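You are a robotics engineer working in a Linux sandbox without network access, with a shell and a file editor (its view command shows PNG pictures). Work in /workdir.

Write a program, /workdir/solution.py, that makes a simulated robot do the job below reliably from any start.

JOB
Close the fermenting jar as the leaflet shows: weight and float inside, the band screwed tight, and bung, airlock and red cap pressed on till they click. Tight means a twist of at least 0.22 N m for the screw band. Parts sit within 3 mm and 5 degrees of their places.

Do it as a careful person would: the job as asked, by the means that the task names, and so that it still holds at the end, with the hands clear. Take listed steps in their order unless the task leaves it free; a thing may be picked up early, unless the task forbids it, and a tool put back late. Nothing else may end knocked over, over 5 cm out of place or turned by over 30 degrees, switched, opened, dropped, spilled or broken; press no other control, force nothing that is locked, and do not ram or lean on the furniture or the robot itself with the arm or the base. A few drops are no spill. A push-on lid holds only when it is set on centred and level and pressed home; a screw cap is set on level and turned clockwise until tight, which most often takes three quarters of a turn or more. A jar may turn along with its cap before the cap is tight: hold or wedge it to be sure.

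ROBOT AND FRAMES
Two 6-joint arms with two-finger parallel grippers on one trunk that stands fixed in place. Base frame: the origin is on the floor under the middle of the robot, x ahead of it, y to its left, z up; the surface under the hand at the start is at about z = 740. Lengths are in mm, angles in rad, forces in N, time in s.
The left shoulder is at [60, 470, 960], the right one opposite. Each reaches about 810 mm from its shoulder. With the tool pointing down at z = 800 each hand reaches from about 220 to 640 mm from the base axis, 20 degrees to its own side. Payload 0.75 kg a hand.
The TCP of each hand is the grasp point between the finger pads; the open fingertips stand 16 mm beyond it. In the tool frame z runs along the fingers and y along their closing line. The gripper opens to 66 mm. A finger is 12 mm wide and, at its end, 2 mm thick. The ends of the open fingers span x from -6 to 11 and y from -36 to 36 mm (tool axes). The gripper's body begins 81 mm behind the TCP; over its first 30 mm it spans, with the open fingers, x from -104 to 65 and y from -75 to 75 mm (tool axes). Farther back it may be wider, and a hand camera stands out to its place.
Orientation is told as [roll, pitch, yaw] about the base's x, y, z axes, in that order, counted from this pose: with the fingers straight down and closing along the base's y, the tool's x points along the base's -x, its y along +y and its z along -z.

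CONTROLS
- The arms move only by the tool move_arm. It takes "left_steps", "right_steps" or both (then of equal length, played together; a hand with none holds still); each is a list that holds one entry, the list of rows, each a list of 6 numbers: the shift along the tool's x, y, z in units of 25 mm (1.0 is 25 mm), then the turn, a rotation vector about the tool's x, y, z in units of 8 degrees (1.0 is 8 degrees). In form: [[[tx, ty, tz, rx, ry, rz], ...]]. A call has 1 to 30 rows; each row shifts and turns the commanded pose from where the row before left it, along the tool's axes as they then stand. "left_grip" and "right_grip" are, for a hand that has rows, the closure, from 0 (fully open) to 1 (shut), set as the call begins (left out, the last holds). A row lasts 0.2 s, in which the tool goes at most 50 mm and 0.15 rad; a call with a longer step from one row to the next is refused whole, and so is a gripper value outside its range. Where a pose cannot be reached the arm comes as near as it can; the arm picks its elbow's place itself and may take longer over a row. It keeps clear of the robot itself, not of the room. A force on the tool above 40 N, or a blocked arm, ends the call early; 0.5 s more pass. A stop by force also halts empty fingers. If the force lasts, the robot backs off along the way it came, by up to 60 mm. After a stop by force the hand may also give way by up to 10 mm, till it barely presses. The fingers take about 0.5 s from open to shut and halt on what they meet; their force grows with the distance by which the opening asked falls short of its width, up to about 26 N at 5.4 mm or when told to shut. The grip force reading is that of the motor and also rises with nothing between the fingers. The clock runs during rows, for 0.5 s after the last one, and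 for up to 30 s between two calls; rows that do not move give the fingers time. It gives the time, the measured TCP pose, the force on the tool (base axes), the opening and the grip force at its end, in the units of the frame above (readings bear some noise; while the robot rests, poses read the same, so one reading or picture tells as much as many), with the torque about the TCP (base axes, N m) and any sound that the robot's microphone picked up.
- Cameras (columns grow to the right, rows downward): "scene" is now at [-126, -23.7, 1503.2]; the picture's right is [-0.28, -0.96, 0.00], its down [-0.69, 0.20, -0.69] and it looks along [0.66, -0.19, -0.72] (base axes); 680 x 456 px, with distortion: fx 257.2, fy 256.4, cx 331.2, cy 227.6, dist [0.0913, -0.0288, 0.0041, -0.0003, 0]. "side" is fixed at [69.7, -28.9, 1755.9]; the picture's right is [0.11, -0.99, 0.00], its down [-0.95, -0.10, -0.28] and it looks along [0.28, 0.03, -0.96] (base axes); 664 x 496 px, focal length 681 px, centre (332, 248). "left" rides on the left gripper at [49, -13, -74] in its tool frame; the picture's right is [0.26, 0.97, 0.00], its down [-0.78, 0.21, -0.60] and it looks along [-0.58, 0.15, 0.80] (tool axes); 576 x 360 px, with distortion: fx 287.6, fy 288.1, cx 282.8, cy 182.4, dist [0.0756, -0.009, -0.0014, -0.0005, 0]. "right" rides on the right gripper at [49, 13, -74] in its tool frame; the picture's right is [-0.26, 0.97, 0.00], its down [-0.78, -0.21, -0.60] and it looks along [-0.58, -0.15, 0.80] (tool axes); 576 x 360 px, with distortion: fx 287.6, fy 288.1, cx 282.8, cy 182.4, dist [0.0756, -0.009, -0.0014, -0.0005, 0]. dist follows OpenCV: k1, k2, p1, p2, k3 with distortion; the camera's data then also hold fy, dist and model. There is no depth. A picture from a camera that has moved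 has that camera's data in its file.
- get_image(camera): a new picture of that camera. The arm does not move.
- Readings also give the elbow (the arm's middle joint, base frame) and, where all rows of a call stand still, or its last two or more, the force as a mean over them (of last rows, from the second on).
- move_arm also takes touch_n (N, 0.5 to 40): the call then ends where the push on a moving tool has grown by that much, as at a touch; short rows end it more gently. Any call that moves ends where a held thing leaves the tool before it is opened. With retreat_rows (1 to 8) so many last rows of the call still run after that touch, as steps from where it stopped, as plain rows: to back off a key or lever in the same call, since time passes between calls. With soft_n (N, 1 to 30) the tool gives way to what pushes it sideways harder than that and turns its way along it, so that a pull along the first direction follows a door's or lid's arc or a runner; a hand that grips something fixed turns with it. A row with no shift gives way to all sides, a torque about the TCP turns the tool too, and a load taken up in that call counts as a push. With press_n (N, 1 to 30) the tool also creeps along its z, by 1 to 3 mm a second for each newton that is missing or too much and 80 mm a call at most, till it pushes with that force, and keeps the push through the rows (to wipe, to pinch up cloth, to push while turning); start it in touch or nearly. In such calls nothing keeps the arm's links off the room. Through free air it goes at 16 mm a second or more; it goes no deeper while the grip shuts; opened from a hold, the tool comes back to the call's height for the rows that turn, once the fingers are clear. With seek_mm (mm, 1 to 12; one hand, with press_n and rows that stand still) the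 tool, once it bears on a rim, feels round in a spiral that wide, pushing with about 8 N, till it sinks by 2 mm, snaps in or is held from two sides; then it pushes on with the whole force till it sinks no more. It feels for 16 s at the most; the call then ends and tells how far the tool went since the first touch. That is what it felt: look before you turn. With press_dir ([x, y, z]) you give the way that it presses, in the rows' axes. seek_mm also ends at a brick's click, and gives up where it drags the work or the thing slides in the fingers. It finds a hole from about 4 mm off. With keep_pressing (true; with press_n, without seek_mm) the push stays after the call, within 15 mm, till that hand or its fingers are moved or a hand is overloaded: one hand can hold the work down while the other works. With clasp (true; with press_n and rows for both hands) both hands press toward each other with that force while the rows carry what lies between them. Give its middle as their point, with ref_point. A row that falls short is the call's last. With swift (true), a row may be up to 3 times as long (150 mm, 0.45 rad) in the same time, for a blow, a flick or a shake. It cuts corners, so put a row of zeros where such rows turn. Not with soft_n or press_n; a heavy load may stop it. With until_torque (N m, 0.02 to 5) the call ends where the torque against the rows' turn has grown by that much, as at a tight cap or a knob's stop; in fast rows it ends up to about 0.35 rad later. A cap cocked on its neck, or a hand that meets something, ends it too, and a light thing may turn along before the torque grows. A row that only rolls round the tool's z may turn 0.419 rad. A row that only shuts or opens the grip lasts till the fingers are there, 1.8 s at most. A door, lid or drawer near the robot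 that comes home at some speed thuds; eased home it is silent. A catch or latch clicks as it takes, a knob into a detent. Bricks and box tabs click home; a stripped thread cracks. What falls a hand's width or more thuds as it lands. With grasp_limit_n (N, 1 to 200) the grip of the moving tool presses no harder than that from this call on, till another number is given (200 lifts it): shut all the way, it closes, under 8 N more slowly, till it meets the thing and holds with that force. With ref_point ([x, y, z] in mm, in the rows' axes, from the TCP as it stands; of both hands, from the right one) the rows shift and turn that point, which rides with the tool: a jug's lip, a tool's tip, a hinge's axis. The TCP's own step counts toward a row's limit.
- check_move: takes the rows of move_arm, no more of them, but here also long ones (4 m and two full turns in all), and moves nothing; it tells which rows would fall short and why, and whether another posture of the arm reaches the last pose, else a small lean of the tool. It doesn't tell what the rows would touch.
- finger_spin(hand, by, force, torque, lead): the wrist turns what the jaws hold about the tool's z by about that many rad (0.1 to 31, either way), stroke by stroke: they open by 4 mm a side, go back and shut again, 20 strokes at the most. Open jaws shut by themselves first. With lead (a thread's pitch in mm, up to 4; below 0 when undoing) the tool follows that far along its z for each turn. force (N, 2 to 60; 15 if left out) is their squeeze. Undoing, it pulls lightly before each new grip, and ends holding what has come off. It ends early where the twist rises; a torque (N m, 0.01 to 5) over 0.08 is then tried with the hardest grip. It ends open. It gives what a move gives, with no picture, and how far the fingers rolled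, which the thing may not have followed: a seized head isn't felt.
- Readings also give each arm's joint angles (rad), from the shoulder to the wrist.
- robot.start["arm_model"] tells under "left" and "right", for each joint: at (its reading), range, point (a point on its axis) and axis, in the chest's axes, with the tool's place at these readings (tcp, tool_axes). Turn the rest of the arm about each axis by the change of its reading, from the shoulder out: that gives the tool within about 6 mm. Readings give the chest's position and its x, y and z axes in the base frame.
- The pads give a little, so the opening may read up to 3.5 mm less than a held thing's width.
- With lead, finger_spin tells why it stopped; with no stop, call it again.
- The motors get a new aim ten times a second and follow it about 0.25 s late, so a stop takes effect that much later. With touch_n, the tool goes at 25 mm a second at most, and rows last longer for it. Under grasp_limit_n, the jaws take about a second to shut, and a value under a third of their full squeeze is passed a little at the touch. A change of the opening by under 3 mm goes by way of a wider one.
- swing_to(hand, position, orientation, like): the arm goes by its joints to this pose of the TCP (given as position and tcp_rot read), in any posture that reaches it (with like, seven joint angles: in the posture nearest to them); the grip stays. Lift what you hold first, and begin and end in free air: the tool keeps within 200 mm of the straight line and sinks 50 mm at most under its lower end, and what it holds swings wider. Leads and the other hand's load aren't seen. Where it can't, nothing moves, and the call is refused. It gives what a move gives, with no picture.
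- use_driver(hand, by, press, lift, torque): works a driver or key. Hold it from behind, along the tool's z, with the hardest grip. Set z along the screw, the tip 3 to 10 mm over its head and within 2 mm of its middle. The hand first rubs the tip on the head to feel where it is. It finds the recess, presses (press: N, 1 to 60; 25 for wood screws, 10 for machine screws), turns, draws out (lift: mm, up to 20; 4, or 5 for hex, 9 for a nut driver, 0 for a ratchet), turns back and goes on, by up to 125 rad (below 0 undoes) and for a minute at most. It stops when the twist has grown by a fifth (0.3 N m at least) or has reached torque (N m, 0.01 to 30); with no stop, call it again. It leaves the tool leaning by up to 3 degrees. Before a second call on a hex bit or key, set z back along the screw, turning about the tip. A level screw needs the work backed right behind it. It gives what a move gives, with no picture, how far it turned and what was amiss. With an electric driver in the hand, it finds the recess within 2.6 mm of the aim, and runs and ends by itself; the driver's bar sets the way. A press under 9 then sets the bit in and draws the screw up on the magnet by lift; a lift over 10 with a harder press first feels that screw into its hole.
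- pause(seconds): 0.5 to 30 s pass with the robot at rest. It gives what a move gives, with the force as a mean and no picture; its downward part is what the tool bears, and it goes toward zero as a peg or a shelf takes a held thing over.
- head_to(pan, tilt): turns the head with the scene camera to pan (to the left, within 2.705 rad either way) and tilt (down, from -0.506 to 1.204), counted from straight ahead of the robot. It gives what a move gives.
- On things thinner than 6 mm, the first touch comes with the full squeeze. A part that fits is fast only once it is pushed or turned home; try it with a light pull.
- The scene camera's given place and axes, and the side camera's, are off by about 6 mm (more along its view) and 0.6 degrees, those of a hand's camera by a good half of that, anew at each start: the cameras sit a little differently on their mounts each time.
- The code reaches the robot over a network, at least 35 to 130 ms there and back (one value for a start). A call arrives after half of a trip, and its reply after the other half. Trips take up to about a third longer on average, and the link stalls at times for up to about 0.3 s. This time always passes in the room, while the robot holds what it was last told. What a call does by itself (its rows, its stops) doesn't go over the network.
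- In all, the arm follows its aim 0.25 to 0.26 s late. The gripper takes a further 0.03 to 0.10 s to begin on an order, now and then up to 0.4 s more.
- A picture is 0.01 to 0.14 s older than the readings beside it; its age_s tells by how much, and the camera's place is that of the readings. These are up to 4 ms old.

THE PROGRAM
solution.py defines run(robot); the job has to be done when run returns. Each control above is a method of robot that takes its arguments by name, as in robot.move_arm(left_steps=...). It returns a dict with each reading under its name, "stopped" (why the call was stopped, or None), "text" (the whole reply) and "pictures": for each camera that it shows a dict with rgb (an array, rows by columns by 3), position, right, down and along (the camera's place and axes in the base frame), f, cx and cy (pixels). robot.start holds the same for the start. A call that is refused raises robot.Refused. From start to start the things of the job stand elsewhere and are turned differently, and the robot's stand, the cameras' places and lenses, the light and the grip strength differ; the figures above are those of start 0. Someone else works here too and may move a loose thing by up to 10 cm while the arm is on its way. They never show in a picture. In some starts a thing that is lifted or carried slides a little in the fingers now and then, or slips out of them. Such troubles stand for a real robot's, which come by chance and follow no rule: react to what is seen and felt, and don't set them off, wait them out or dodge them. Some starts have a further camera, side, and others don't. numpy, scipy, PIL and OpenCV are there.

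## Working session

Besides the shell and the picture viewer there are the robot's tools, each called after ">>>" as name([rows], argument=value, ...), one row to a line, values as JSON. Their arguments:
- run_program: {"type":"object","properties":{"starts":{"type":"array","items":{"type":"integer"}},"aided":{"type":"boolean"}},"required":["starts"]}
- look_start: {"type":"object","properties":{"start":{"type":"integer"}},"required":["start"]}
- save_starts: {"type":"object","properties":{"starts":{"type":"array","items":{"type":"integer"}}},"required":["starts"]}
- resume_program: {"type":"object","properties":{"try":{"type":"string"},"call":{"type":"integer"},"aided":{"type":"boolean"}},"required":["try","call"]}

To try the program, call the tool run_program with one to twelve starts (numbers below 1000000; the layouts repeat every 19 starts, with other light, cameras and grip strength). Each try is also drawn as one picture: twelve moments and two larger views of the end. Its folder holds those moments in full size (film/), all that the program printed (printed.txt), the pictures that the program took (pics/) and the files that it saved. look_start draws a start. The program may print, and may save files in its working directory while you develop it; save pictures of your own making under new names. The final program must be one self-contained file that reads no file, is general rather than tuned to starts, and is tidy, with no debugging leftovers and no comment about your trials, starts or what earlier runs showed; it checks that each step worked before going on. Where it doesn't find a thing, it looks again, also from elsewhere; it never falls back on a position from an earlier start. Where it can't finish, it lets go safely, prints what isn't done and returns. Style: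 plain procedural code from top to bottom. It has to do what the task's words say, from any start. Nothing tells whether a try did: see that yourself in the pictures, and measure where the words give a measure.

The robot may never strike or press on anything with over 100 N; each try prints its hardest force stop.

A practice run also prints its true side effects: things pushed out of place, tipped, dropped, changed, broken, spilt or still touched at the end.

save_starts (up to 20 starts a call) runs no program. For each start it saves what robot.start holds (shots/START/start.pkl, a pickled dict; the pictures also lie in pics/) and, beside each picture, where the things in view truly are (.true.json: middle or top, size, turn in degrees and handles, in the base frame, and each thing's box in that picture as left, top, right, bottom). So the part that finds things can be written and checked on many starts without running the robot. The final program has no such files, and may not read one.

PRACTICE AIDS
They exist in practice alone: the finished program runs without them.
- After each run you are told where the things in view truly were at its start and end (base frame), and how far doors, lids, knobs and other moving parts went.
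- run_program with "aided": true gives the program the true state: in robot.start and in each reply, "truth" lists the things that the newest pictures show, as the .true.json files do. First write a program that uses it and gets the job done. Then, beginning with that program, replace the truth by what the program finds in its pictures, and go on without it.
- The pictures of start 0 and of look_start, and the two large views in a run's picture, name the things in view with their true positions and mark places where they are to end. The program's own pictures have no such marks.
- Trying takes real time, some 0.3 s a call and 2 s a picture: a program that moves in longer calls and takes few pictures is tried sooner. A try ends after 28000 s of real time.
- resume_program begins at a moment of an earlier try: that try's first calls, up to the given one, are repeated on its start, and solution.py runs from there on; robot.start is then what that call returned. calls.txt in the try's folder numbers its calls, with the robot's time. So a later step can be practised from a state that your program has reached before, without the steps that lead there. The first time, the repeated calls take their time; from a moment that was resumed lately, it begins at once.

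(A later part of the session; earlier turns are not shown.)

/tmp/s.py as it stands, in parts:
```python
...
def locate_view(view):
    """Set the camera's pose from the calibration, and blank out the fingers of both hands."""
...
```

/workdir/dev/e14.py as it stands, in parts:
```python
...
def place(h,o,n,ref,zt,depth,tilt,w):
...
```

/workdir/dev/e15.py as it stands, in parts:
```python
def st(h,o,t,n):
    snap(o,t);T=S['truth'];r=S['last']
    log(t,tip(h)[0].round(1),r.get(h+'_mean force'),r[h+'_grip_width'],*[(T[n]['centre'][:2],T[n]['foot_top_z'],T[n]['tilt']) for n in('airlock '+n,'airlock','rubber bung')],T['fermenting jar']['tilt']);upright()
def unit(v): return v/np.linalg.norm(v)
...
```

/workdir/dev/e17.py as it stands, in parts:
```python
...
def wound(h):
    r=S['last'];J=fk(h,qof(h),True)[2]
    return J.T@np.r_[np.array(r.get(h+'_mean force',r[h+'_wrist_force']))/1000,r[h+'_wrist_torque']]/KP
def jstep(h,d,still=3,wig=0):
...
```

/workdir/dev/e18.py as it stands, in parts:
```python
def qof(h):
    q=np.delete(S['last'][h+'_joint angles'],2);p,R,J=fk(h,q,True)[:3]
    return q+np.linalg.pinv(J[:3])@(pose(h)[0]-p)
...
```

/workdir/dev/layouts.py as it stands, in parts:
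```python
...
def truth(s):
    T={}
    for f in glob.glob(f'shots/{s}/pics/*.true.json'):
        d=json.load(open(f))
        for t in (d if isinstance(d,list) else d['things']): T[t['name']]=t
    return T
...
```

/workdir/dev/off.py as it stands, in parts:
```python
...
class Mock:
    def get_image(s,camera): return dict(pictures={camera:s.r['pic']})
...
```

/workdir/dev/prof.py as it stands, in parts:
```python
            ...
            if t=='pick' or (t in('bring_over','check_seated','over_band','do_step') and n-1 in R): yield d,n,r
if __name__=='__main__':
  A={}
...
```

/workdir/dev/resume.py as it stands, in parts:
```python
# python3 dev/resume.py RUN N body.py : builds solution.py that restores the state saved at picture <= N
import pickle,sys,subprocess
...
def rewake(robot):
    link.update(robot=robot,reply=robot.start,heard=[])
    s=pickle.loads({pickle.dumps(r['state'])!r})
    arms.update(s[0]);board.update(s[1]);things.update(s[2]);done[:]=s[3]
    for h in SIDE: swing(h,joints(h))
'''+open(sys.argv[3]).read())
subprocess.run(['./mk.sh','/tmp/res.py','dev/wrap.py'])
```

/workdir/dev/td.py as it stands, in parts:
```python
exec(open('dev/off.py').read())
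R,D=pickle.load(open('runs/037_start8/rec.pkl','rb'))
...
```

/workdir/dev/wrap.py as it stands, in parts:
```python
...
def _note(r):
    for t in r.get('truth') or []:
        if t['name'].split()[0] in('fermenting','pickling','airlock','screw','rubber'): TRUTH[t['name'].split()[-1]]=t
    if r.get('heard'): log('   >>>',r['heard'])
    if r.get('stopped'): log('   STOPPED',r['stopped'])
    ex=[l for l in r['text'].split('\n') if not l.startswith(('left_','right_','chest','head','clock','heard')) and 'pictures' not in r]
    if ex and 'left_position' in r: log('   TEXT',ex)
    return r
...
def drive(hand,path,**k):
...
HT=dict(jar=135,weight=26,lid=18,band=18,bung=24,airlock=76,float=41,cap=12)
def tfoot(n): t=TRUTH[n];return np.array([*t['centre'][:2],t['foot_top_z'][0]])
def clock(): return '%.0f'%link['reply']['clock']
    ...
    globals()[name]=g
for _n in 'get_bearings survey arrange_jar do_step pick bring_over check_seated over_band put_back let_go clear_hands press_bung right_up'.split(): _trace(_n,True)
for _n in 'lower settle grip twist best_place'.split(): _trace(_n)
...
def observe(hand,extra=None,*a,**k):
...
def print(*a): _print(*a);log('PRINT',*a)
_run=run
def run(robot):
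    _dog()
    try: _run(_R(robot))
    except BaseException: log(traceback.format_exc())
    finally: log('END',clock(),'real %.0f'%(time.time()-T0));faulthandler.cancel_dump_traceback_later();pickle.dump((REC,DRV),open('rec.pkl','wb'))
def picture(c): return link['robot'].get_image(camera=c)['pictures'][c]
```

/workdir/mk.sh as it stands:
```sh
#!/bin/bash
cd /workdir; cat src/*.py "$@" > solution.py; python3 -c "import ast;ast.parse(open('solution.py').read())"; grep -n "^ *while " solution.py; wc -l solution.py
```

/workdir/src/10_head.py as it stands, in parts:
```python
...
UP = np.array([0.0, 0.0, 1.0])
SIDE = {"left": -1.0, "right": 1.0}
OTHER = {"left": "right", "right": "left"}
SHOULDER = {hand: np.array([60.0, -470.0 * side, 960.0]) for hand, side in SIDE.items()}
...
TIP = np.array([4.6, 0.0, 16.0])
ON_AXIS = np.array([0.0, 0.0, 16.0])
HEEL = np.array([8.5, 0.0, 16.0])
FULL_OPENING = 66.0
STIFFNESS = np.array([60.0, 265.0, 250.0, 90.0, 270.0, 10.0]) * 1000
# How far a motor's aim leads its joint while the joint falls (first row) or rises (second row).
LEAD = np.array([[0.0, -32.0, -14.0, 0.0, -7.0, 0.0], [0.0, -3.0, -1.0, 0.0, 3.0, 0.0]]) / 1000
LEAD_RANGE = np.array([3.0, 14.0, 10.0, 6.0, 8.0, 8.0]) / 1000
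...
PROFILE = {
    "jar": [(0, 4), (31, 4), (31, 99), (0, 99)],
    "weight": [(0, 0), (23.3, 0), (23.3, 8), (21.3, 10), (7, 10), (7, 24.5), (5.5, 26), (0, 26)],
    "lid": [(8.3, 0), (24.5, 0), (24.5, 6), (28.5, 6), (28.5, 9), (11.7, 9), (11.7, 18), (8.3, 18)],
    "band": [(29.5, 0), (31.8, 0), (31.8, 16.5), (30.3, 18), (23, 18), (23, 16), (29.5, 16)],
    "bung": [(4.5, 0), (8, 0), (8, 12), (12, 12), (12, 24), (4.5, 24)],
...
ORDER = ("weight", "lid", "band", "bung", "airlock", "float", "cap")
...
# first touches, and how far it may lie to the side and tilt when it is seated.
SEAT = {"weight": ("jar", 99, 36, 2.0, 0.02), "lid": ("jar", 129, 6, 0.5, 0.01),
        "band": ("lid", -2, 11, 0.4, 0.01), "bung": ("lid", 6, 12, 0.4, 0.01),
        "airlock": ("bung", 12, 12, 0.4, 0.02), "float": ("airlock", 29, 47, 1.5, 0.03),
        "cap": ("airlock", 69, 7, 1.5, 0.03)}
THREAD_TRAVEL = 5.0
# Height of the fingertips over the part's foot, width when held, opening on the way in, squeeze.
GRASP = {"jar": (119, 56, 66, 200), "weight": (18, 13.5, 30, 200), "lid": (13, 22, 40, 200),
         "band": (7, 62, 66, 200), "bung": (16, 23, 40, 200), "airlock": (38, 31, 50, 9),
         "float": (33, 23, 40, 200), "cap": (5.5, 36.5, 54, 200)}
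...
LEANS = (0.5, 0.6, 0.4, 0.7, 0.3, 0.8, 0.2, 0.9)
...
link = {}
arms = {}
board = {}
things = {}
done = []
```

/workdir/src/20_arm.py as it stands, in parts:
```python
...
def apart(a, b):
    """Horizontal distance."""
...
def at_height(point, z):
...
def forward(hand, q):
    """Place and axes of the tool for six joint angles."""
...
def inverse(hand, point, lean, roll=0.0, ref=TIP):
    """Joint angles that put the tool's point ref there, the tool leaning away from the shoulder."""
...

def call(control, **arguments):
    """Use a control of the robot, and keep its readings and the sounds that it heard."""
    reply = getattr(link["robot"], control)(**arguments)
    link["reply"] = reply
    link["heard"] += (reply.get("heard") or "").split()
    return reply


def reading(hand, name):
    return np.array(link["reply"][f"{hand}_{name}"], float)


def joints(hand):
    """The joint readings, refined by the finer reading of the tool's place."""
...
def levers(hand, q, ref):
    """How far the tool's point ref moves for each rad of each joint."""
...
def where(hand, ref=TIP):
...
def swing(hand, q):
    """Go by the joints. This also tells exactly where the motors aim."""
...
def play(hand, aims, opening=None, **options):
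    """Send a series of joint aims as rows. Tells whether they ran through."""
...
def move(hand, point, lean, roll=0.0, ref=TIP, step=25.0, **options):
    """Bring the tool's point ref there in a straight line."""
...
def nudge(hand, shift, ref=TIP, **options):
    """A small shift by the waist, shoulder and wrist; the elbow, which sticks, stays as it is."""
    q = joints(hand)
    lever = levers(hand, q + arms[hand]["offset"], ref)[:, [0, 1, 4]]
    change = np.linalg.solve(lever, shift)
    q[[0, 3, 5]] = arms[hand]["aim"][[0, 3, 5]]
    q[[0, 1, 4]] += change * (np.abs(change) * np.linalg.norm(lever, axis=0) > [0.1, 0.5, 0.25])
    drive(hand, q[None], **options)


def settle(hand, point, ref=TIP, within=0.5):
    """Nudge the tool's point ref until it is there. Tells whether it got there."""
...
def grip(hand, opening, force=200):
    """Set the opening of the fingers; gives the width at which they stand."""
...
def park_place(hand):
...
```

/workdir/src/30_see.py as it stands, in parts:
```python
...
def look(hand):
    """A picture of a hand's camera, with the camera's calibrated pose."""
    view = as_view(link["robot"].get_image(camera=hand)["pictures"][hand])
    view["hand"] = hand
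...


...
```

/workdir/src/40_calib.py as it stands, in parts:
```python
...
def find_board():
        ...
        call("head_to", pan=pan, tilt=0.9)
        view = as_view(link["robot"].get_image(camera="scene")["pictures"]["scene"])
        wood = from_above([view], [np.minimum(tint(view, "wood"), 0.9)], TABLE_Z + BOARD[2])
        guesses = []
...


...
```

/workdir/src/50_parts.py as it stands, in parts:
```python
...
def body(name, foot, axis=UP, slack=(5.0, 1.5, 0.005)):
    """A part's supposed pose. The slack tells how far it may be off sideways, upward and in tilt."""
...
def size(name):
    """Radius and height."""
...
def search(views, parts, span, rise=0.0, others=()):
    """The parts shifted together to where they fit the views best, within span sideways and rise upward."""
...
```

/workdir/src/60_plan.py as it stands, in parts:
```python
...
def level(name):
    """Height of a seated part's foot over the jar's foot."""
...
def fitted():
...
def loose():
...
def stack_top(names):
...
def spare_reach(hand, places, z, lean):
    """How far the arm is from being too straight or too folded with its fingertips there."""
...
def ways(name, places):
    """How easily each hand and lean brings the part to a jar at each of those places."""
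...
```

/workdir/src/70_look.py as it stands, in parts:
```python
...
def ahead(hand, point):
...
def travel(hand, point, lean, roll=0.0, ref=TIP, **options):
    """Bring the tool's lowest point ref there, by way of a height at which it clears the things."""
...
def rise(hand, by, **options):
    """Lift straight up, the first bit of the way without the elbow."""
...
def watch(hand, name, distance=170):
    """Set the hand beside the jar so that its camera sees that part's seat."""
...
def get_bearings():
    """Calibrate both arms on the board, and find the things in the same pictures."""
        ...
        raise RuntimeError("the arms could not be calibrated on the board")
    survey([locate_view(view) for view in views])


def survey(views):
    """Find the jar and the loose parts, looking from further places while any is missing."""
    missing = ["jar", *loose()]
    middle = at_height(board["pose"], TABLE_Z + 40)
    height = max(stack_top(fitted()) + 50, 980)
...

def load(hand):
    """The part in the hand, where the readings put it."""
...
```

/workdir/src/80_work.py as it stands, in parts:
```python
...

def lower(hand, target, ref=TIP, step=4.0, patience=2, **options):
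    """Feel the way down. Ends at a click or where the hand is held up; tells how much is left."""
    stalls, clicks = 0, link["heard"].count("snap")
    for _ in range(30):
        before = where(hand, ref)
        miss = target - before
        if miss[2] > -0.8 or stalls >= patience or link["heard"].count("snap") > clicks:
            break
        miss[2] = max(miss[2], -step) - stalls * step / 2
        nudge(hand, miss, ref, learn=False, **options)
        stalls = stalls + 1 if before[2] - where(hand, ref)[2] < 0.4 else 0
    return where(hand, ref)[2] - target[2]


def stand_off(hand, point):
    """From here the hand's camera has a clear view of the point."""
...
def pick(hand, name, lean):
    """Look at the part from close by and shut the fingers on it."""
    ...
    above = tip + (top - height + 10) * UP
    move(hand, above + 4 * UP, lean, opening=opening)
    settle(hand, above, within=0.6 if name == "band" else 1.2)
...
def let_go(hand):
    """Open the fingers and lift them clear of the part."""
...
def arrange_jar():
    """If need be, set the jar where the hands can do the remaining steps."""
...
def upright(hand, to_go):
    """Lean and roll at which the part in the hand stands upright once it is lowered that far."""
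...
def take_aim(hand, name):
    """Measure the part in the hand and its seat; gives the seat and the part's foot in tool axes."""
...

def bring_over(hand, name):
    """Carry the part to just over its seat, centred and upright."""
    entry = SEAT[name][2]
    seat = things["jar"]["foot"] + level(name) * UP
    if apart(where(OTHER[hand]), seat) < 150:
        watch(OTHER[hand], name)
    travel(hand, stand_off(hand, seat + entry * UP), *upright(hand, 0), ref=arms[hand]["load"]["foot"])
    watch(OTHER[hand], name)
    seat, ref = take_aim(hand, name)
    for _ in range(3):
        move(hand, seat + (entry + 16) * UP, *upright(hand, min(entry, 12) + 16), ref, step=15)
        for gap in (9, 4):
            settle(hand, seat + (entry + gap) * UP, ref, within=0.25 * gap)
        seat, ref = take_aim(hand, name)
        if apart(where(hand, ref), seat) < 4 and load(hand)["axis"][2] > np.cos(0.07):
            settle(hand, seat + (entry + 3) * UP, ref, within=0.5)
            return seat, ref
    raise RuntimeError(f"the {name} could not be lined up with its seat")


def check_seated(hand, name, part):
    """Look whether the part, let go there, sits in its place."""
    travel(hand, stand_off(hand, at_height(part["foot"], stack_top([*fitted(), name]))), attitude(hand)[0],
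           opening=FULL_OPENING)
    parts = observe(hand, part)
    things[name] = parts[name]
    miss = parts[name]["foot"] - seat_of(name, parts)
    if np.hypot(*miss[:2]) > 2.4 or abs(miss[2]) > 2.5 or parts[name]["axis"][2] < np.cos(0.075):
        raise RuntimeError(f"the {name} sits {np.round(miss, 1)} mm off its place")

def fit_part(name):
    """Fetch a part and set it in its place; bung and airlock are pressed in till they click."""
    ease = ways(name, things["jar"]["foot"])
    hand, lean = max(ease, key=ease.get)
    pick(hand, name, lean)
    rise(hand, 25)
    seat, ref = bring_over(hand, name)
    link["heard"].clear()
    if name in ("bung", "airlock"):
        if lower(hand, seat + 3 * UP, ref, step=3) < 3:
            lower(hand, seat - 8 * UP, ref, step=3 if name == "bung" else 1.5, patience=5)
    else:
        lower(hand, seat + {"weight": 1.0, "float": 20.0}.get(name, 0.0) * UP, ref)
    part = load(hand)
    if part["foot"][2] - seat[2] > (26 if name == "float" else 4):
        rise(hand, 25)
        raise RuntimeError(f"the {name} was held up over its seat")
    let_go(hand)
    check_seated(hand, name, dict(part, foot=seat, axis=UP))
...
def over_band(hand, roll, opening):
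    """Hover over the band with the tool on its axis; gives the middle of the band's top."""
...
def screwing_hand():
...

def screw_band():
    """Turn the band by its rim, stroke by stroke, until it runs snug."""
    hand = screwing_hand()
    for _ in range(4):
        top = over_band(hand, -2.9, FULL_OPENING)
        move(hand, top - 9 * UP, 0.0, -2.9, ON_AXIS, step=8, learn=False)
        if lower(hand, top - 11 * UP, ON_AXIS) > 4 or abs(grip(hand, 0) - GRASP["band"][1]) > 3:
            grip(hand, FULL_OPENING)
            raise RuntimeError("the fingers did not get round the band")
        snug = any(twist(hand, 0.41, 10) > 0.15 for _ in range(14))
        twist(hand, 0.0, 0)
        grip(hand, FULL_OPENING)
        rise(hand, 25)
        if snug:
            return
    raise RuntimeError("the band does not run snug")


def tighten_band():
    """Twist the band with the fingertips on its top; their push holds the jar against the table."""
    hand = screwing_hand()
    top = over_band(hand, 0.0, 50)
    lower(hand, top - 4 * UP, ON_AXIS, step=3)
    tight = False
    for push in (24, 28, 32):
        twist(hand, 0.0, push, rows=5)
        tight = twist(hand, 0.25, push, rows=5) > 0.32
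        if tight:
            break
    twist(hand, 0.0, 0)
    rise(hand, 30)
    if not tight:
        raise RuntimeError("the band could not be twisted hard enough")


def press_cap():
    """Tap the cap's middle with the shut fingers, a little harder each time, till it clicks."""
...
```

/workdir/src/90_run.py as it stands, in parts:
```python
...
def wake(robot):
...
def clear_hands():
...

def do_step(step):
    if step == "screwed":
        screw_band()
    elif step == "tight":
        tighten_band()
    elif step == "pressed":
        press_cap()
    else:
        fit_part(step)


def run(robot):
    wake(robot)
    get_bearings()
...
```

```bash
cd /workdir; cat > dev/ed.py <<'E'
import re,glob
def sub(f,a,b,n=1):
    f=glob.glob('/workdir/src/'+f+'*')[0] if f[0].isdigit() else f
    s=open(f).read();assert s.count(a)>=1,(f,a);assert n!=1 or s.count(a)==1,('many',f,a);open(f,'w').write(s.replace(a,b))
def fn(name,new):
    for f in glob.glob('/workdir/src/*.py'):
        s=open(f).read();m=re.search(r'^def '+name+r'\(.*?(?=^\S|\Z)',s,re.S|re.M)
        if m:
            new=new.strip('\n');open(f,'w').write(s[:m.start()]+(new+'\n\n\n' if new else '')+s[m.end():]);return
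    raise KeyError(name)
E
python3 - <<'E'
exec(open('dev/ed.py').read())
sub('10','[[0.0, -32.0, -14.0, 0.0, -7.0, 0.0], [0.0, -3.0, -1.0, 0.0, 3.0, 0.0]]','[[-2.0, -35.0, -14.0, 0.0, -7.0, 0.0], [2.0, -4.0, -1.0, 0.0, 1.0, 0.0]]')
sub('10','"jar": [(0, 4), (31, 4), (31, 99), (0, 99)]','"jar": [(0, 4.5), (31, 4.5), (31, 98.7), (0, 98.7)]')
sub('10','(23.3, 8), (21.3, 10), (7, 10), (7, 24.5), (5.5, 26), (0, 26)','(23.3, 7.7), (21.3, 10), (7, 10), (7, 24.2), (5.5, 25.6), (0, 25.6)')
sub('10','[(8.3, 0), (24.5, 0), (24.5, 6), (28.5, 6), (28.5, 9), (11.7, 9), (11.7, 18), (8.3, 18)]','[(8, 0), (24.3, 0), (24.3, 6), (28.5, 6), (28.5, 9), (12, 9), (12, 17.6), (8, 17.6)]')
sub('10','(30.3, 18), (23, 18), (23, 16)','(30.3, 18), (23.3, 18), (23.3, 16)')
sub('10','"lid": ("jar", 129, 6, 0.5, 0.01)','"lid": ("jar", 129, 6, 0.2, 0.005)')
sub('10','"band": ("lid", -2, 11, 0.4, 0.01)','"band": ("lid", -2, 11, 0.2, 0.005)')
sub('10','(18, 13.5, 30, 200)','(18, 13.5, 21, 200)')
sub('10','THREAD_TRAVEL = 5.0\n','THREAD_TRAVEL = 5.0\nCLICKING = ("bung", "airlock", "cap")\n')
fn('call','''
def call(control, **arguments):
    """Use a control of the robot; keep its readings, and count the clicks and pops that it heard."""
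    reply = getattr(link["robot"], control)(**arguments)
    if "left_position" in reply:
        link["reply"] = reply
    heard = reply.get("heard") or ""
    link["clicks"] += heard.count("snap")
    link["pops"] += heard.count("pop")
    return reply
''')
sub('30','link["robot"].get_image(camera=hand)','call("get_image", camera=hand)')
sub('40','link["robot"].get_image(camera="scene")','call("get_image", camera="scene")')
sub('90','heard=[])','clicks=0, pops=0)')
sub('20','''    q[[0, 3, 5]] = arms[hand]["aim"][[0, 3, 5]]
    q[[0, 1, 4]] += change * (np.abs(change) * np.linalg.norm(lever, axis=0) > [0.1, 0.5, 0.25])''','''    q[[3, 5]] = arms[hand]["aim"][[3, 5]]
    q[[0, 1, 4]] += change * (np.abs(change) * np.linalg.norm(lever, axis=0) > [0.3, 0.5, 0.3])''')
fn('lower','''
def lower(hand, target, ref=TIP, step=4.0, patience=2, **options):
    """Feel the way down. Ends at a sound or where the hand is held up; tells how much is left."""
    stalls, sounds = 0, (link["clicks"], link["pops"])
    for _ in range(30):
        before = where(hand, ref)
        miss = target - before
        if miss[2] > -0.8 or stalls >= patience or (link["clicks"], link["pops"]) != sounds:
            break
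        miss[2] = max(miss[2], -step) - stalls * step / 2
        nudge(hand, miss, ref, learn=False, **options)
        stalls = stalls + 1 if before[2] - where(hand, ref)[2] < 0.4 else 0
    return where(hand, ref)[2] - target[2]
''')
sub('80','move(hand, above + 4 * UP, lean, opening=opening)','move(hand, above + 4 * UP, lean, opening=max(opening, 30))')
fn('bring_over','''
def bring_over(hand, name):
    """Carry the part to over its seat, with the other hand watching."""
    seat = things["jar"]["foot"] + level(name) * UP
    if apart(where(OTHER[hand]), seat) < 150:
        watch(OTHER[hand], name)
    travel(hand, stand_off(hand, seat + SEAT[name][2] * UP), *upright(hand, 0), ref=arms[hand]["load"]["foot"])
    watch(OTHER[hand], name)
    return take_aim(hand, name)


def insert(hand, name):
    """Line the part up just over its seat and lower it till it has entered; gives seat and foot."""
    entry = SEAT[name][2]
    seat, ref = bring_over(hand, name)
    for _ in range(7):
        if apart(where(hand, ref), seat) > 6 or load(hand)["axis"][2] < np.cos(0.045):
            move(hand, seat + (entry + 16) * UP, *upright(hand, min(entry, 12) + 16), ref, step=15)
            settle(hand, seat + (entry + 9) * UP, ref, within=2.5)
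        settle(hand, seat + (entry + 4) * UP, ref, within=1.0)
        seat, ref = take_aim(hand, name)
        if apart(where(hand, ref), seat) < 4 and load(hand)["axis"][2] > np.cos(0.06):
            settle(hand, seat + (entry + 3) * UP, ref, within=0.6)
            if lower(hand, seat + (entry - 6) * UP, ref, step=3.5) < 2.8:
                return seat, ref
            nudge(hand, 4 * UP, ref, learn=False)
    raise RuntimeError(f"the {name} could not be brought into its seat")
''')
fn('fit_part','''
def fit_part(name):
    """Fetch a part and set it in its place."""
    ease = ways(name, things["jar"]["foot"])
    hand, lean = max(ease, key=ease.get)
    pick(hand, name, lean)
    rise(hand, 25)
    seat, ref = insert(hand, name)
    clicks = link["clicks"]
    if lower(hand, seat + RELEASE[name] * UP, ref, step=8 if name in ("weight", "float") else 3.5) > 4:
        rise(hand, 25)
        raise RuntimeError(f"the {name} was held up in its seat")
    if name in PUSH_STEP and link["clicks"] == clicks:
        lower(hand, where(hand, ref) - 12 * UP, ref, step=PUSH_STEP[name], patience=5)
    part = load(hand)
    let_go(hand)
    check_seated(hand, name, dict(part, foot=seat, axis=UP))
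''')
sub('10','CLICKING = ("bung", "airlock", "cap")\n','''# How high over its seat a part is let go. The float drops the last bit, where the fingers cannot follow.
RELEASE = {"weight": 2.0, "lid": 0.5, "band": 0.5, "bung": 3.0, "airlock": 4.0, "float": 20.0, "cap": 1.5}
CLICKING = ("bung", "airlock", "cap")
PUSH_STEP = {"bung": 3.0, "airlock": 1.5}
''')
fn('twist','''
def twist(hand, q, angle, push):
    """Turn the tool on clockwise from the joints q while it pushes down; gives the torque in N m."""
    q[5] += SIDE[hand] * angle
    aim = q + arms[hand]["lead"].mean(axis=0) - push * levers(hand, q, ON_AXIS)[2] / STIFFNESS
    if not play(hand, [aim] * 3):
        raise RuntimeError(f"the {hand} arm was stopped at the band")
    strain = SIDE[hand] * (aim[5] - joints(hand)[5]) * STIFFNESS[5] / 1000
    return (strain + reading(hand, "wrist_torque")[2]) / 2
''')
fn('screw_band','''
def screw_band():
    """Turn the band by its rim, stroke by stroke, until it runs snug."""
    hand = screwing_hand()
    for _ in range(3):
        top = over_band(hand, -2.9, FULL_OPENING)
        move(hand, top - 9 * UP, 0.0, -2.9, ON_AXIS, step=8, learn=False)
        if lower(hand, top - 11 * UP, ON_AXIS) > 4 or abs(grip(hand, 0) - GRASP["band"][1]) > 3:
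            grip(hand, FULL_OPENING)
            raise RuntimeError("the fingers did not get round the band")
        q, torques = joints(hand), [0.0]
        for _ in range(14):
            torques.append(twist(hand, q, 0.41, 9))
            snug = np.mean(torques[-2:]) > SNUG
            if snug:
                break
        twist(hand, q, 0.0, 0)
        grip(hand, FULL_OPENING)
        rise(hand, 25)
        if snug:
            return
''')
fn('tighten_band','''
def tighten_band():
    """Twist the band with the fingertips on its top; their push holds the jar against the table."""
    hand = screwing_hand()
    top = over_band(hand, -0.5, 50)
    lower(hand, top - 4 * UP, ON_AXIS, step=3)
    q, firm = joints(hand), 0
    twist(hand, q, 0.0, 14)
    twist(hand, q, 0.0, 26)
    for push in (26, 28, 28, 30, 30, 32, 32, 32):
        firm += twist(hand, q, 0.2, push) > TIGHT
        if firm == 2:
            break
    twist(hand, q, 0.0, 0)
    rise(hand, 30)
    if firm < 2:
        raise RuntimeError("the band could not be twisted hard enough")
''')
sub('10','THREAD_TRAVEL = 5.0\n','THREAD_TRAVEL = 5.0\n# Torques in N m at which the band counts as snug and as tight, the wrist\'s friction included.\nSNUG, TIGHT = 0.13, 0.31\n')
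fn('press_cap','''
def pressing_hand(z, lean):
    jar = things["jar"]["foot"]
    return max(SIDE, key=lambda hand: min(spare_reach(hand, jar, z, lean), 60) - apart(jar, SHOULDER[hand]) / 100)


def press_by_sides(name):
    """Take a part that stands in its seat by its sides, and push it down till it clicks."""
    height, width, opening, squeeze = GRASP[name]
    lean = 1.1
    tip = things["jar"]["foot"] + (level(name) + height + 2) * UP
    hand = pressing_hand(tip[2], lean)
    back = 10 * UP - 60 * ahead(hand, tip)
    watch(OTHER[hand], fitted()[-1])
    travel(hand, at_height(tip + back, stack_top(fitted()) + 20), 0.8, opening=FULL_OPENING)
    move(hand, tip + back, lean)
    part = observe(hand)[name]
    tip = part["foot"] + (height + 2.5) * part["axis"] + 4 * ahead(hand, tip)
    move(hand, tip + UP, lean, step=15)
    settle(hand, tip, within=0.6)
    if abs(grip(hand, 0, squeeze) - width) < 3:
        lower(hand, where(hand) - 12 * UP, step=PUSH_STEP[name], patience=5)
    grip(hand, FULL_OPENING)
    move(hand, tip + back, lean, learn=False)
    move(hand, at_height(tip + back, stack_top(fitted()) + 20), 0.8)


def press_cap():
    """Tap the cap's middle with the shut fingers, a little harder each time, till it clicks."""
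    jar = things["jar"]["foot"]
    hand = pressing_hand(stack_top(ORDER) + 20, LEANS[0])
    lean = next((each for each in LEANS if spare_reach(hand, jar, stack_top(ORDER) + 20, each) > 25), LEANS[-1])
    watch(OTHER[hand], "cap")
    travel(hand, stand_off(hand, at_height(jar, stack_top(ORDER))), lean, opening=FULL_OPENING)
    cap = observe(hand)["cap"]
    top = cap["foot"] + size("cap")[1] * cap["axis"]
    move(hand, top + 18 * UP, lean, ref=HEEL, opening=4)
    for gap in (13, 9, 5):
        settle(hand, top + gap * UP, HEEL, within=0.2 * gap)
    sounds = link["clicks"], link["pops"]
    for depth in np.arange(0, 12, 1.0):
        start = joints(hand)
        down = start + np.eye(6)[1] * (top[2] - depth - where(hand, HEEL)[2]) / levers(hand, start, HEEL)[2, 1]
        drive(hand, np.array([(start + down) / 2, down - np.eye(6)[1] * 1e-4, down, start]), learn=False)
        if (link["clicks"], link["pops"]) != sounds:
            break
        settle(hand, top + 5 * UP, HEEL, within=1.5)
    rise(hand, 25)


def secure(pops):
    """Press until each clicking part that is fitted has clicked. After a pop, begin at the lowest."""
    wanted = [name for name in fitted() if name in CLICKING]
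    doubtful = wanted[-1:]
    for _ in range(9):
        if link["clicks"] - link["pops"] >= len(wanted):
            return
        if link["pops"] > pops or not doubtful:
            doubtful, pops = list(wanted), link["pops"]
        name = doubtful.pop(0)
        if name == "cap":
            press_cap()
        else:
            press_by_sides(name)
    raise RuntimeError(f"not all of these have clicked: {', '.join(wanted)}")
''')
fn('do_step','''
def do_step(step):
    pops = link["pops"]
    if step == "screwed":
        screw_band()
    elif step == "tight":
        tighten_band()
    elif step not in done:
        fit_part(step)
    if step not in done:
        done.append(step)
    secure(pops)
''')
fn('run','''
def run(robot):
    wake(robot)
    get_bearings()
    for step in ("jar", "weight", "lid", "band", "screwed", "tight", "bung", "airlock", "float", "cap"):
        for attempt in range(3):
            try:
                arrange_jar() if step == "jar" else do_step(step)
                break
            except (RuntimeError, robot.Refused) as trouble:
                print(f"{step}: {trouble}")
                if attempt == 2:
                    return
                clear_hands()
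                if "not where it was" in str(trouble) or "slipped" in str(trouble):
                    survey([], [str(trouble).split()[1]])
                    if step != "jar":
                        arrange_jar()
    clear_hands()
''')
sub('70','def survey(views):','def survey(views, missing):')
sub('70','''    missing = ["jar", *loose()]
''','')
sub('70','survey([locate_view(view) for view in views])','survey([locate_view(view) for view in views], ["jar", *ORDER])')
sub('dev/wrap.py','press_bung right_up','press_by_sides press_cap insert')
sub('dev/off.py','heard=[]','clicks=0,pops=0')
sub('dev/resume.py',"heard=[])","clicks=0,pops=0)")
sub('dev/resume.py',"    for h in SIDE: swing","    link['clicks']=len([n for n in done if n in CLICKING])\n    for h in SIDE: swing")
E
./mk.sh dev/wrap.py
```

```text
1383 solution.py
```

```bash
cd /workdir; cat dev/tp.py; cat > dev/mock.py <<'E'
# dry run of the control flow with ideal joints and stubbed vision
exec(open('dev/off.py').read())
import json,traceback
def layout(s):
    T={}
    for f in glob.glob(f'shots/{s}/pics/*.true.json')+glob.glob(f'shots/{s}/*.true.json'):
        j=json.load(open(f));j=j['things'] if isinstance(j,dict) else j
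        for t in j:
            if t['name'].split()[0] in('fermenting','pickling','airlock','screw','rubber'): T[t['name'].split()[-1]]=t
    return T
class Fake:
    Refused=KeyError
    def __init__(s): s.q={h:inverse(h,park_place(h),.2) for h in SIDE};s.w={h:66. for h in SIDE};s.n=0;s.t=0;s.start=s.rep()
    def rep(s,**k):
        r=dict(stopped=None,clock=s.t,**k)
        for h in SIDE: r.update({h+'_position':forward(h,s.q[h])[0],h+'_joint angles':np.insert(s.q[h],2,0),h+'_grip_width':s.w[h],h+'_wrist_torque':[0,0,.7*(s.q[h][5]*SIDE[h]>-.3)],h+'_wrist_force':[0,0,0]})
        return r
    def head_to(s,**k): return s.rep()
    def swing_to(s,hand,like,**k): s.q[hand]=np.delete(like,2)-arms[hand]['lead'].mean(0);return s.rep()
    def move_arm(s,**k):
        s.n+=1;h='left' if 'left_steps' in k else 'right';s.q[h]=arms[h]['aim']-arms[h]['lead'].mean(0);s.t+=.6+.2*len(k[h+'_steps'][0])
        st=[f.name for f in traceback.extract_stack()]
        if h+'_grip' in k: s.w[h]=66*(1-k[h+'_grip']) or GRASP[NOW[0]][1]
        return s.rep(heard='snap' if ('press_by_sides' in st and 'lower' in st) or st[-5]=='press_cap' else None)
NOW=['jar']
def _w(n,f):
    g=globals()[n]
    def w(*a,**k): NOW[0]=f(a);return g(*a,**k)
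    globals()[n]=w
_w('pick',lambda a:a[1]);_w('screw_band',lambda a:'band');_w('press_by_sides',lambda a:a[0])
look=lambda h:{};search=lambda v,p,*a,**k:p;fit=lambda v,p,*a,**k:[dict(x,match=1) for x in p]
def wake(robot):
    link.update(robot=robot,reply=robot.start,clicks=0,pops=0);done.clear()
    for h in SIDE: arms[h]=dict(offset=np.zeros(6),lead=LEAD.copy(),load=None,mount=dict(place=np.array([49,13.*SIDE[h],-74])));swing(h,robot.q[h])
def get_bearings():
    board['pose']=np.array([*T['board']['centre'][:2],np.radians(T['board']['turn'] if 'turn' in T['board'] else T['board']['yaw'])])
    for n in PROFILE: things[n]=body(n,[*T[n]['centre'][:2],T[n]['foot_top_z'][0]])
def survey(*a,**k): pass
if __name__=='__main__':
  for s in map(int,sys.argv[1:]):
    T=layout(s);r=Fake();run(r);print(s,done[-1:],r.n,int(r.t))
E
time python3 dev/mock.py 0
```

```text
exec(open('dev/off.py').read())
exec(open('dev/layouts.py').read().split("if __name__")[0])
H=dict(jar=135,weight=26,lid=18,band=18,bung=24,airlock=76,float=41,cap=12);I=[]
for s in range(19):
    T={k.split()[-1]:v for k,v in truth(s).items()};board['pose']=np.r_[T['board']['centre'][:2],np.radians(T['board']['yaw'])]
    for n in H: things[n]=body(n,np.array(T[n]['centre'])-H[n]/2*UP)
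    t=time.time();p,h,l=best_place();o=f"{s:2d} {things['jar']['foot'][:2].astype(int)}->{p[:2].astype(int)} {str(h)[0]}{l} {time.time()-t:.1f}s scr {screwing_ease('left',p):.0f}/{screwing_ease('right',p):.0f}"
    for n in ORDER: w=ways(n,p);k=max(w,key=w.get);o+=f" |{n[:3]} {k[0][0]}{k[1]} {w[k]:.0f}"
    print(o)
0 ['cap'] 274 412
real	0m2.066s
user	0m2.180s
sys	0m0.047s
```

```bash
cd /workdir; time python3 dev/mock.py $(seq 1 18) 2>&1 | tail -40; python3 dev/tp.py | cut -c1-170
```

```text
1 ['cap'] 283 463
2 ['cap'] 251 396
3 ['cap'] 279 433
4 ['cap'] 233 366
5 ['cap'] 275 418
6 ['cap'] 252 394
7 ['cap'] 279 445
8 ['cap'] 235 373
9 ['cap'] 232 357
10 ['cap'] 277 418
11 ['cap'] 281 429
12 ['cap'] 238 379
13 ['cap'] 279 432
14 ['cap'] 279 424
15 ['cap'] 249 387
16 ['cap'] 280 430
17 ['cap'] 283 435
18 ['cap'] 247 382
 0 [335 107]->[300  84] l0.5 0.7s scr 40/-34 |wei r0.35 32 |lid r0.5 33 |ban r0.5 30 |bun r0.4 32 |air l0.5 34 |flo r0.6 34 |cap r0.5 35
 1 [531 176]->[308 180] l0.5 0.7s scr 40/-123 |wei l0.25 35 |lid l0.5 35 |ban l0.5 28 |bun l0.2 26 |air l0.5 35 |flo l0.5 35 |cap r0.9 24
 2 [481  71]->[412  76] l0.5 0.7s scr 39/-78 |wei l0.25 35 |lid r0.6 30 |ban r0.5 25 |bun r0.6 34 |air l0.6 29 |flo l0.6 34 |cap r0.7 30
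 3 [375 161]->[340 116] l0.5 0.7s scr 40/-78 |wei l0.45 30 |lid r0.6 30 |ban r0.5 25 |bun l0.5 35 |air r0.7 30 |flo l0.7 30 |cap r0.7 30
 4 [337  65]->[337  65] NNone 0.7s scr 40/-32 |wei r0.35 26 |lid r0.5 35 |ban r0.5 35 |bun r0.5 35 |air r0.7 29 |flo r0.5 34 |cap r0.4 21
 5 [434 244]->[340  60] l0.5 0.7s scr 40/-29 |wei r0.35 26 |lid r0.5 35 |ban r0.5 26 |bun r0.6 26 |air l0.6 26 |flo r0.5 35 |cap r0.5 35
 6 [432  89]->[372  60] l0.5 0.7s scr 40/-44 |wei r0.45 30 |lid r0.5 35 |ban r0.5 29 |bun r0.5 32 |air r0.5 32 |flo r0.6 34 |cap r0.5 30
 7 [467 195]->[324 188] l0.5 0.7s scr 40/-136 |wei l0.15 27 |lid l0.4 31 |ban l0.4 28 |bun l0.5 35 |air r0.9 24 |flo l0.5 35 |cap l0.6 23
 8 [403 103]->[403 103] NNone 0.7s scr 40/-96 |wei l0.25 28 |lid r0.6 28 |ban r0.6 27 |bun r0.7 26 |air r0.7 30 |flo l0.5 35 |cap r0.8 28
 9 [357  11]->[357  11] NNone 0.7s scr 22/4 |wei r0.25 30 |lid r0.5 35 |ban r0.3 26 |bun r0.4 24 |air r0.5 35 |flo r0.5 35 |cap r0.5 30
10 [479 200]->[372  76] l0.5 0.8s scr 40/-58 |wei r0.45 30 |lid r0.5 32 |ban r0.5 29 |bun r0.5 32 |air r0.6 34 |flo r0.7 30 |cap r0.6 34
11 [396 228]->[332 108] l0.5 0.7s scr 40/-68 |wei l0.45 30 |lid r0.5 35 |ban r0.5 28 |bun r0.5 34 |air r0.6 34 |flo r0.7 30 |cap r0.6 32
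12 [440  88]->[440  88] NNone 0.7s scr 29/-103 |wei l0.25 34 |lid l0.5 28 |ban r0.6 20 |bun r0.7 30 |air r0.8 28 |flo l0.6 34 |cap r0.8 18
13 [395 173]->[316 132] l0.5 0.7s scr 40/-82 |wei l0.15 34 |lid l0.5 35 |ban r0.6 34 |bun l0.5 35 |air r0.7 30 |flo l0.5 35 |cap r0.7 30
14 [377  96]->[332 100] l0.5 0.7s scr 40/-61 |wei l0.45 30 |lid r0.5 35 |ban r0.5 26 |bun r0.5 35 |air r0.5 30 |flo r0.7 30 |cap r0.6 34
15 [415 115]->[396  76] l0.5 0.7s scr 40/-70 |wei l0.25 35 |lid r0.5 35 |ban r0.5 28 |bun l0.5 35 |air r0.6 34 |flo l0.5 35 |cap r0.6 30
16 [495  36]->[372  76] l0.5 0.8s scr 40/-58 |wei r0.45 30 |lid r0.5 35 |ban r0.5 31 |bun r0.5 35 |air r0.5 33 |flo l0.5 35 |cap r0.6 34
17 [408 171]->[340 124] l0.5 0.7s scr 40/-85 |wei l0.15 29 |lid r0.6 30 |ban r0.6 34 |bun r0.5 14 |air r0.7 25 |flo l0.5 35 |cap r0.7 30
18 [534 166]->[404  52] l0.5 0.8s scr 27/-54 |wei r0.45 30 |lid r0.5 35 |ban r0.5 35 |bun l0.9 24 |air r0.6 34 |flo r0.6 33 |cap r0.6 34
real	0m30.011s
user	0m29.987s
sys	0m0.180s
```

>>> run_program(starts=[0,2,3,4,7,12], aided=true)

```text
start 0: the program ran to its end; ended at 439 s after 286 calls; force stops 0; side effects: none; picture: runs/042_start0/film.png
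truly, at the start (base frame, mm): fermenting jar middle [335.0, 107.0, 807.0], turned -3.0 degrees; pickling weight middle [290.0, -25.0, 771.0], turned -90.0 degrees; airlock lid middle [370.0, -25.0, 767.0], turned -90.0 degrees; airlock float middle [285.0, -85.0, 779.0], turned -90.0 degrees; screw band middle [365.0, -110.0, 767.0], turned -90.0 degrees; rubber bung middle [288.0, -264.0, 752.0], turned 42.0 degrees; airlock middle [438.0, 141.0, 778.0], turned -114.0 degrees; airlock cap middle [290.0, -198.0, 764.0], turned -90.0 degrees; airlock parts board middle [330.0, -110.0, 749.0], turned -90.0 degrees; fermenting jar leaflet middle [638.0, 130.0, 873.0], turned -93.0 degrees
truly, at the end (base frame, mm): fermenting jar middle [305.0, 78.0, 807.0], turned -68.0 degrees; pickling weight middle [307.0, 79.0, 852.0], turned -149.0 degrees; airlock lid middle [305.0, 79.0, 878.0], turned -143.0 degrees; airlock float middle [285.0, -85.0, 779.0], turned -90.0 degrees; screw band middle [305.0, 78.0, 871.0], turned 113.0 degrees; rubber bung middle [202.0, -272.0, 751.0], turned 108.0 degrees; airlock middle [438.0, 141.0, 778.0], turned -114.0 degrees; airlock cap middle [290.0, -198.0, 764.0], turned -90.0 degrees; airlock parts board middle [330.0, -110.0, 749.0], turned -90.0 degrees; shipping label middle [445.0, 770.0, 815.0], turned -90.0 degrees
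bung: the bung is not where it was

start 2: the program ran to its end; ended at 916 s after 635 calls; force stops 0; side effects: none; picture: runs/042_start2/film.png
truly, at the start (base frame, mm): fermenting jar middle [481.0, 71.0, 807.0], turned -60.0 degrees; pickling weight middle [331.0, -68.0, 771.0], turned -84.0 degrees; airlock lid middle [411.0, -60.0, 767.0], turned -84.0 degrees; airlock float middle [332.0, -128.0, 779.0], turned -84.0 degrees; screw band middle [414.0, -145.0, 767.0], turned -84.0 degrees; rubber bung middle [380.0, -377.0, 752.0], turned -175.0 degrees; airlock middle [365.0, 135.0, 778.0], turned -109.0 degrees; airlock cap middle [349.0, -240.0, 764.0], turned -84.0 degrees; airlock parts board middle [379.0, -148.0, 749.0], turned -84.0 degrees
truly, at the end (base frame, mm): fermenting jar middle [424.0, 71.0, 807.0], turned -114.0 degrees; pickling weight middle [424.0, 73.0, 852.0], turned -117.0 degrees; airlock lid middle [425.0, 71.0, 878.0], turned -129.0 degrees; airlock float middle [423.0, 73.0, 937.0], turned -51.0 degrees; screw band middle [424.0, 71.0, 871.0], turned 129.0 degrees; rubber bung middle [425.0, 71.0, 887.0], turned -137.0 degrees; airlock middle [425.0, 71.0, 925.0], turned -119.0 degrees; airlock cap middle [425.0, 71.0, 962.0], turned -76.0 degrees; airlock parts board middle [380.0, -148.0, 749.0], turned -84.0 degrees; shipping label middle [545.0, 720.0, 815.0], turned -90.0 degrees
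screwed: the fingers did not get round the band
cap: not all of these have clicked: bung, airlock, cap

start 3: the program ran to its end; ended at 915 s after 689 calls; force stops 0; side effects: fj bung is still touched; picture: runs/042_start3/film.png
truly, at the start (base frame, mm): fermenting jar middle [375.0, 161.0, 807.0], turned -109.0 degrees; pickling weight middle [335.0, -96.0, 771.0], turned -86.0 degrees; airlock lid middle [415.0, -90.0, 767.0], turned -86.0 degrees; airlock float middle [335.0, -156.0, 779.0], turned -86.0 degrees; screw band middle [416.0, -175.0, 767.0], turned -86.0 degrees; rubber bung middle [542.0, 114.0, 752.0], turned -8.0 degrees; airlock middle [574.0, -27.0, 778.0], turned -31.0 degrees; airlock cap middle [348.0, -268.0, 764.0], turned -86.0 degrees; airlock parts board middle [381.0, -177.0, 749.0], turned -86.0 degrees; fermenting jar leaflet middle [732.0, 142.0, 873.0], turned -97.0 degrees
truly, at the end (base frame, mm): fermenting jar middle [353.0, 114.0, 807.0], turned 87.0 degrees; pickling weight middle [352.0, 109.0, 852.0], turned 127.0 degrees; airlock lid middle [353.0, 114.0, 878.0], turned 124.0 degrees; airlock float middle [335.0, -156.0, 779.0], turned -86.0 degrees; screw band middle [353.0, 114.0, 871.0], turned 44.0 degrees; rubber bung middle [356.0, 115.0, 903.0], turned -32.0 degrees; airlock middle [574.0, -27.0, 778.0], turned -31.0 degrees; airlock cap middle [348.0, -268.0, 764.0], turned -86.0 degrees; airlock parts board middle [381.0, -177.0, 749.0], turned -86.0 degrees; fermenting jar leaflet middle [732.0, 142.0, 873.0], turned -97.0 degrees
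bung: the bung is not where it should be
bung: the bung is not where it should be
bung: the bung could not be brought into its seat

start 4: the program ran to its end; ended at 484 s after 334 calls; force stops 0; side effects: fj bung is still touched; picture: runs/042_start4/film.png
truly, at the start (base frame, mm): fermenting jar middle [337.0, 65.0, 807.0], turned 28.0 degrees; pickling weight middle [311.0, -224.0, 771.0], turned -82.0 degrees; airlock lid middle [390.0, -212.0, 767.0], turned -82.0 degrees; airlock float middle [314.0, -284.0, 779.0], turned -82.0 degrees; screw band middle [397.0, -297.0, 767.0], turned -82.0 degrees; rubber bung middle [482.0, -122.0, 752.0], turned -21.0 degrees; airlock middle [403.0, -34.0, 778.0], turned -53.0 degrees; airlock cap middle [335.0, -395.0, 764.0], turned -82.0 degrees; airlock parts board middle [362.0, -302.0, 749.0], turned -82.0 degrees; fermenting jar leaflet middle [704.0, 10.0, 873.0], turned -91.0 degrees
truly, at the end (base frame, mm): fermenting jar middle [315.0, 67.0, 807.0], turned -37.0 degrees; pickling weight middle [315.0, 65.0, 852.0], turned -129.0 degrees; airlock lid middle [315.0, 67.0, 878.0], turned -113.0 degrees; airlock float middle [314.0, -284.0, 779.0], turned -82.0 degrees; screw band middle [315.0, 67.0, 871.0], turned 141.0 degrees; rubber bung middle [296.0, 35.0, 931.0], turned -2.0 degrees; airlock middle [403.0, -34.0, 778.0], turned -53.0 degrees; airlock cap middle [335.0, -395.0, 764.0], turned -82.0 degrees; airlock parts board middle [362.0, -302.0, 749.0], turned -82.0 degrees; fermenting jar leaflet middle [704.0, 10.0, 873.0], turned -91.0 degrees
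bung: the bung is not where it should be
bung: the bung is not where it should be
bung: the bung is not where it should be

start 7: the program ran to its end; ended at 961 s after 667 calls; force stops 0; side effects: none; picture: runs/042_start7/film.png
truly, at the start (base frame, mm): fermenting jar middle [467.0, 195.0, 807.0], turned 45.0 degrees; pickling weight middle [331.0, 37.0, 771.0], turned -81.0 degrees; airlock lid middle [410.0, 49.0, 767.0], turned -81.0 degrees; airlock float middle [335.0, -23.0, 779.0], turned -81.0 degrees; screw band middle [418.0, -36.0, 767.0], turned -81.0 degrees; rubber bung middle [533.0, 23.0, 752.0], turned -142.0 degrees; airlock middle [559.0, -243.0, 778.0], turned 170.0 degrees; airlock cap middle [357.0, -134.0, 764.0], turned -81.0 degrees; airlock parts board middle [383.0, -41.0, 749.0], turned -81.0 degrees; fermenting jar leaflet middle [680.0, 204.0, 873.0], turned -85.0 degrees
truly, at the end (base frame, mm): fermenting jar middle [336.0, 189.0, 807.0], turned -72.0 degrees; pickling weight middle [339.0, 186.0, 852.0], turned -175.0 degrees; airlock lid middle [337.0, 189.0, 878.0], turned 180.0 degrees; airlock float middle [338.0, 188.0, 937.0], turned -65.0 degrees; screw band middle [336.0, 189.0, 871.0], turned 85.0 degrees; rubber bung middle [337.0, 189.0, 887.0], turned -143.0 degrees; airlock middle [337.0, 189.0, 925.0], turned -156.0 degrees; airlock cap middle [337.0, 189.0, 962.0], turned -65.0 degrees
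float: the float is not where it was

start 12: the program ran to its end; ended at 576 s after 382 calls; force stops 0; side effects: none; picture: runs/042_start12/film.png
truly, at the start (base frame, mm): fermenting jar middle [440.0, 88.0, 807.0], turned 105.0 degrees; pickling weight middle [306.0, -82.0, 771.0], turned -79.0 degrees; airlock lid middle [384.0, -66.0, 767.0], turned -79.0 degrees; airlock float middle [313.0, -142.0, 779.0], turned -79.0 degrees; screw band middle [396.0, -151.0, 767.0], turned -79.0 degrees; rubber bung middle [560.0, -94.0, 752.0], turned 96.0 degrees; airlock middle [569.0, -12.0, 778.0], turned -79.0 degrees; airlock cap middle [340.0, -252.0, 764.0], turned -79.0 degrees; airlock parts board middle [362.0, -158.0, 749.0], turned -79.0 degrees
truly, at the end (base frame, mm): fermenting jar middle [438.0, 91.0, 807.0], turned 16.0 degrees; pickling weight middle [437.0, 90.0, 852.0], turned -149.0 degrees; airlock lid middle [438.0, 90.0, 878.0], turned -155.0 degrees; airlock float middle [311.0, -143.0, 779.0], turned -80.0 degrees; screw band middle [438.0, 91.0, 871.0], turned 97.0 degrees; rubber bung middle [438.0, 90.0, 888.0], turned 114.0 degrees; airlock middle [438.0, 90.0, 927.0], turned -64.0 degrees; airlock cap middle [340.0, -252.0, 764.0], turned -79.0 degrees; airlock parts board middle [362.0, -158.0, 749.0], turned -79.0 degrees; fermenting jar leaflet middle [758.0, 72.0, 873.0], turned -73.0 degrees
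airlock: the airlock sits [-2.5  1.6  0.4] mm off its place
airlock: the jar is not where it was
```

```bash
cd /workdir; for d in runs/042*; do echo == $d; grep -E "do_step|PRINT|>>>|END|press_|STOP|Error|TEXT" $d/log.txt | cut -c1-110 | sed 's/do_step //; s/^ *//' | tr '\n' ';'; echo; done
```

```text
== runs/042_start0
89 #51 weight;148 #98 lid;179 #125 band;219 #159 screwed;319 #222 tight;346 #245 bung;PRINT bung: the bung is not where it was;arrange_jar() if step == "jar" else do_step(step);File "solution.py", line 1286, in do_step;raise RuntimeError(f"the {name} is not where it was");RuntimeError: the bung is not where it was;raise RuntimeError(f"not found: {', '.join(missing)}");RuntimeError: not found: bung;END 439 real 703;
== runs/042_start12
50 #30 weight;116 #72 lid;160 #103 band;215 #143 screwed;304 #193 tight;333 #216 bung;391 #261 press_by_sides bung;>>> snap;415 #276 airlock;>>> snap;PRINT airlock: the airlock sits [-2.5  1.6  0.4] mm off its place;488 #328 airlock;PRINT airlock: the jar is not where it was;>>> pop;arrange_jar() if step == "jar" else do_step(step);File "solution.py", line 1286, in do_step;raise RuntimeError("the jar is not where it was");RuntimeError: the jar is not where it was;raise RuntimeError(f"the {name} was not gripped");RuntimeError: the jar was not gripped;END 576 real 903;
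== runs/042_start2
93 #53 weight;138 #89 lid;187 #128 band;227 #162 screwed;PRINT screwed: the fingers did not get round the band;324 #217 screwed;370 #245 tight;394 #265 bung;441 #302 press_by_sides bung;>>> snap;461 #315 airlock;>>> snap, pop;528 #367 press_by_sides bung;>>> snap;553 #384 float;602 #420 cap;>>> pop;651 #459 press_by_sides bung;>>> snap;685 #482 press_by_sides airlock;>>> pop;711 #500 press_by_sides bung;>>> snap;733 #515 press_by_sides airlock;>>> pop;761 #534 press_by_sides bung;>>> snap;791 #556 press_by_sides airlock;>>> pop;818 #574 press_by_sides bung;>>> snap;>>> pop;839 #589 press_by_sides bung;>>> pop;>>> snap;859 #603 press_by_sides bung;PRINT cap: not all of these have clicked: bung, airlock, cap;891 #622 cap;891 #622 press_cap;>>> snap, snap;END 916 real 1483;
== runs/042_start3
100 #60 weight;149 #99 lid;199 #136 band;258 #184 screwed;366 #250 tight;397 #274 bung;PRINT bung: the bung is not where it should be;450 #307 bung;PRINT bung: the bung is not where it should be;694 #503 bung;PRINT bung: the bung could not be brought into its seat;END 915 real 1570;
== runs/042_start4
94 #56 weight;137 #92 lid;170 #119 band;216 #156 screwed;308 #211 tight;334 #232 bung;PRINT bung: the bung is not where it should be;411 #287 bung;PRINT bung: the bung is not where it should be;461 #318 bung;PRINT bung: the bung is not where it should be;END 484 real 761;
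== runs/042_start7
94 #51 weight;140 #86 lid;192 #124 band;260 #174 screwed;356 #231 tight;387 #255 bung;472 #322 press_by_sides bung;>>> snap;500 #341 airlock;>>> snap, pop;557 #384 press_by_sides bung;>>> snap;582 #401 float;PRINT float: the float is not where it was;625 #419 float;712 #485 cap;>>> pop;879 #617 press_by_sides bung;>>> snap;907 #633 press_by_sides airlock;932 #649 press_cap;>>> snap;END 961 real 1608;
```

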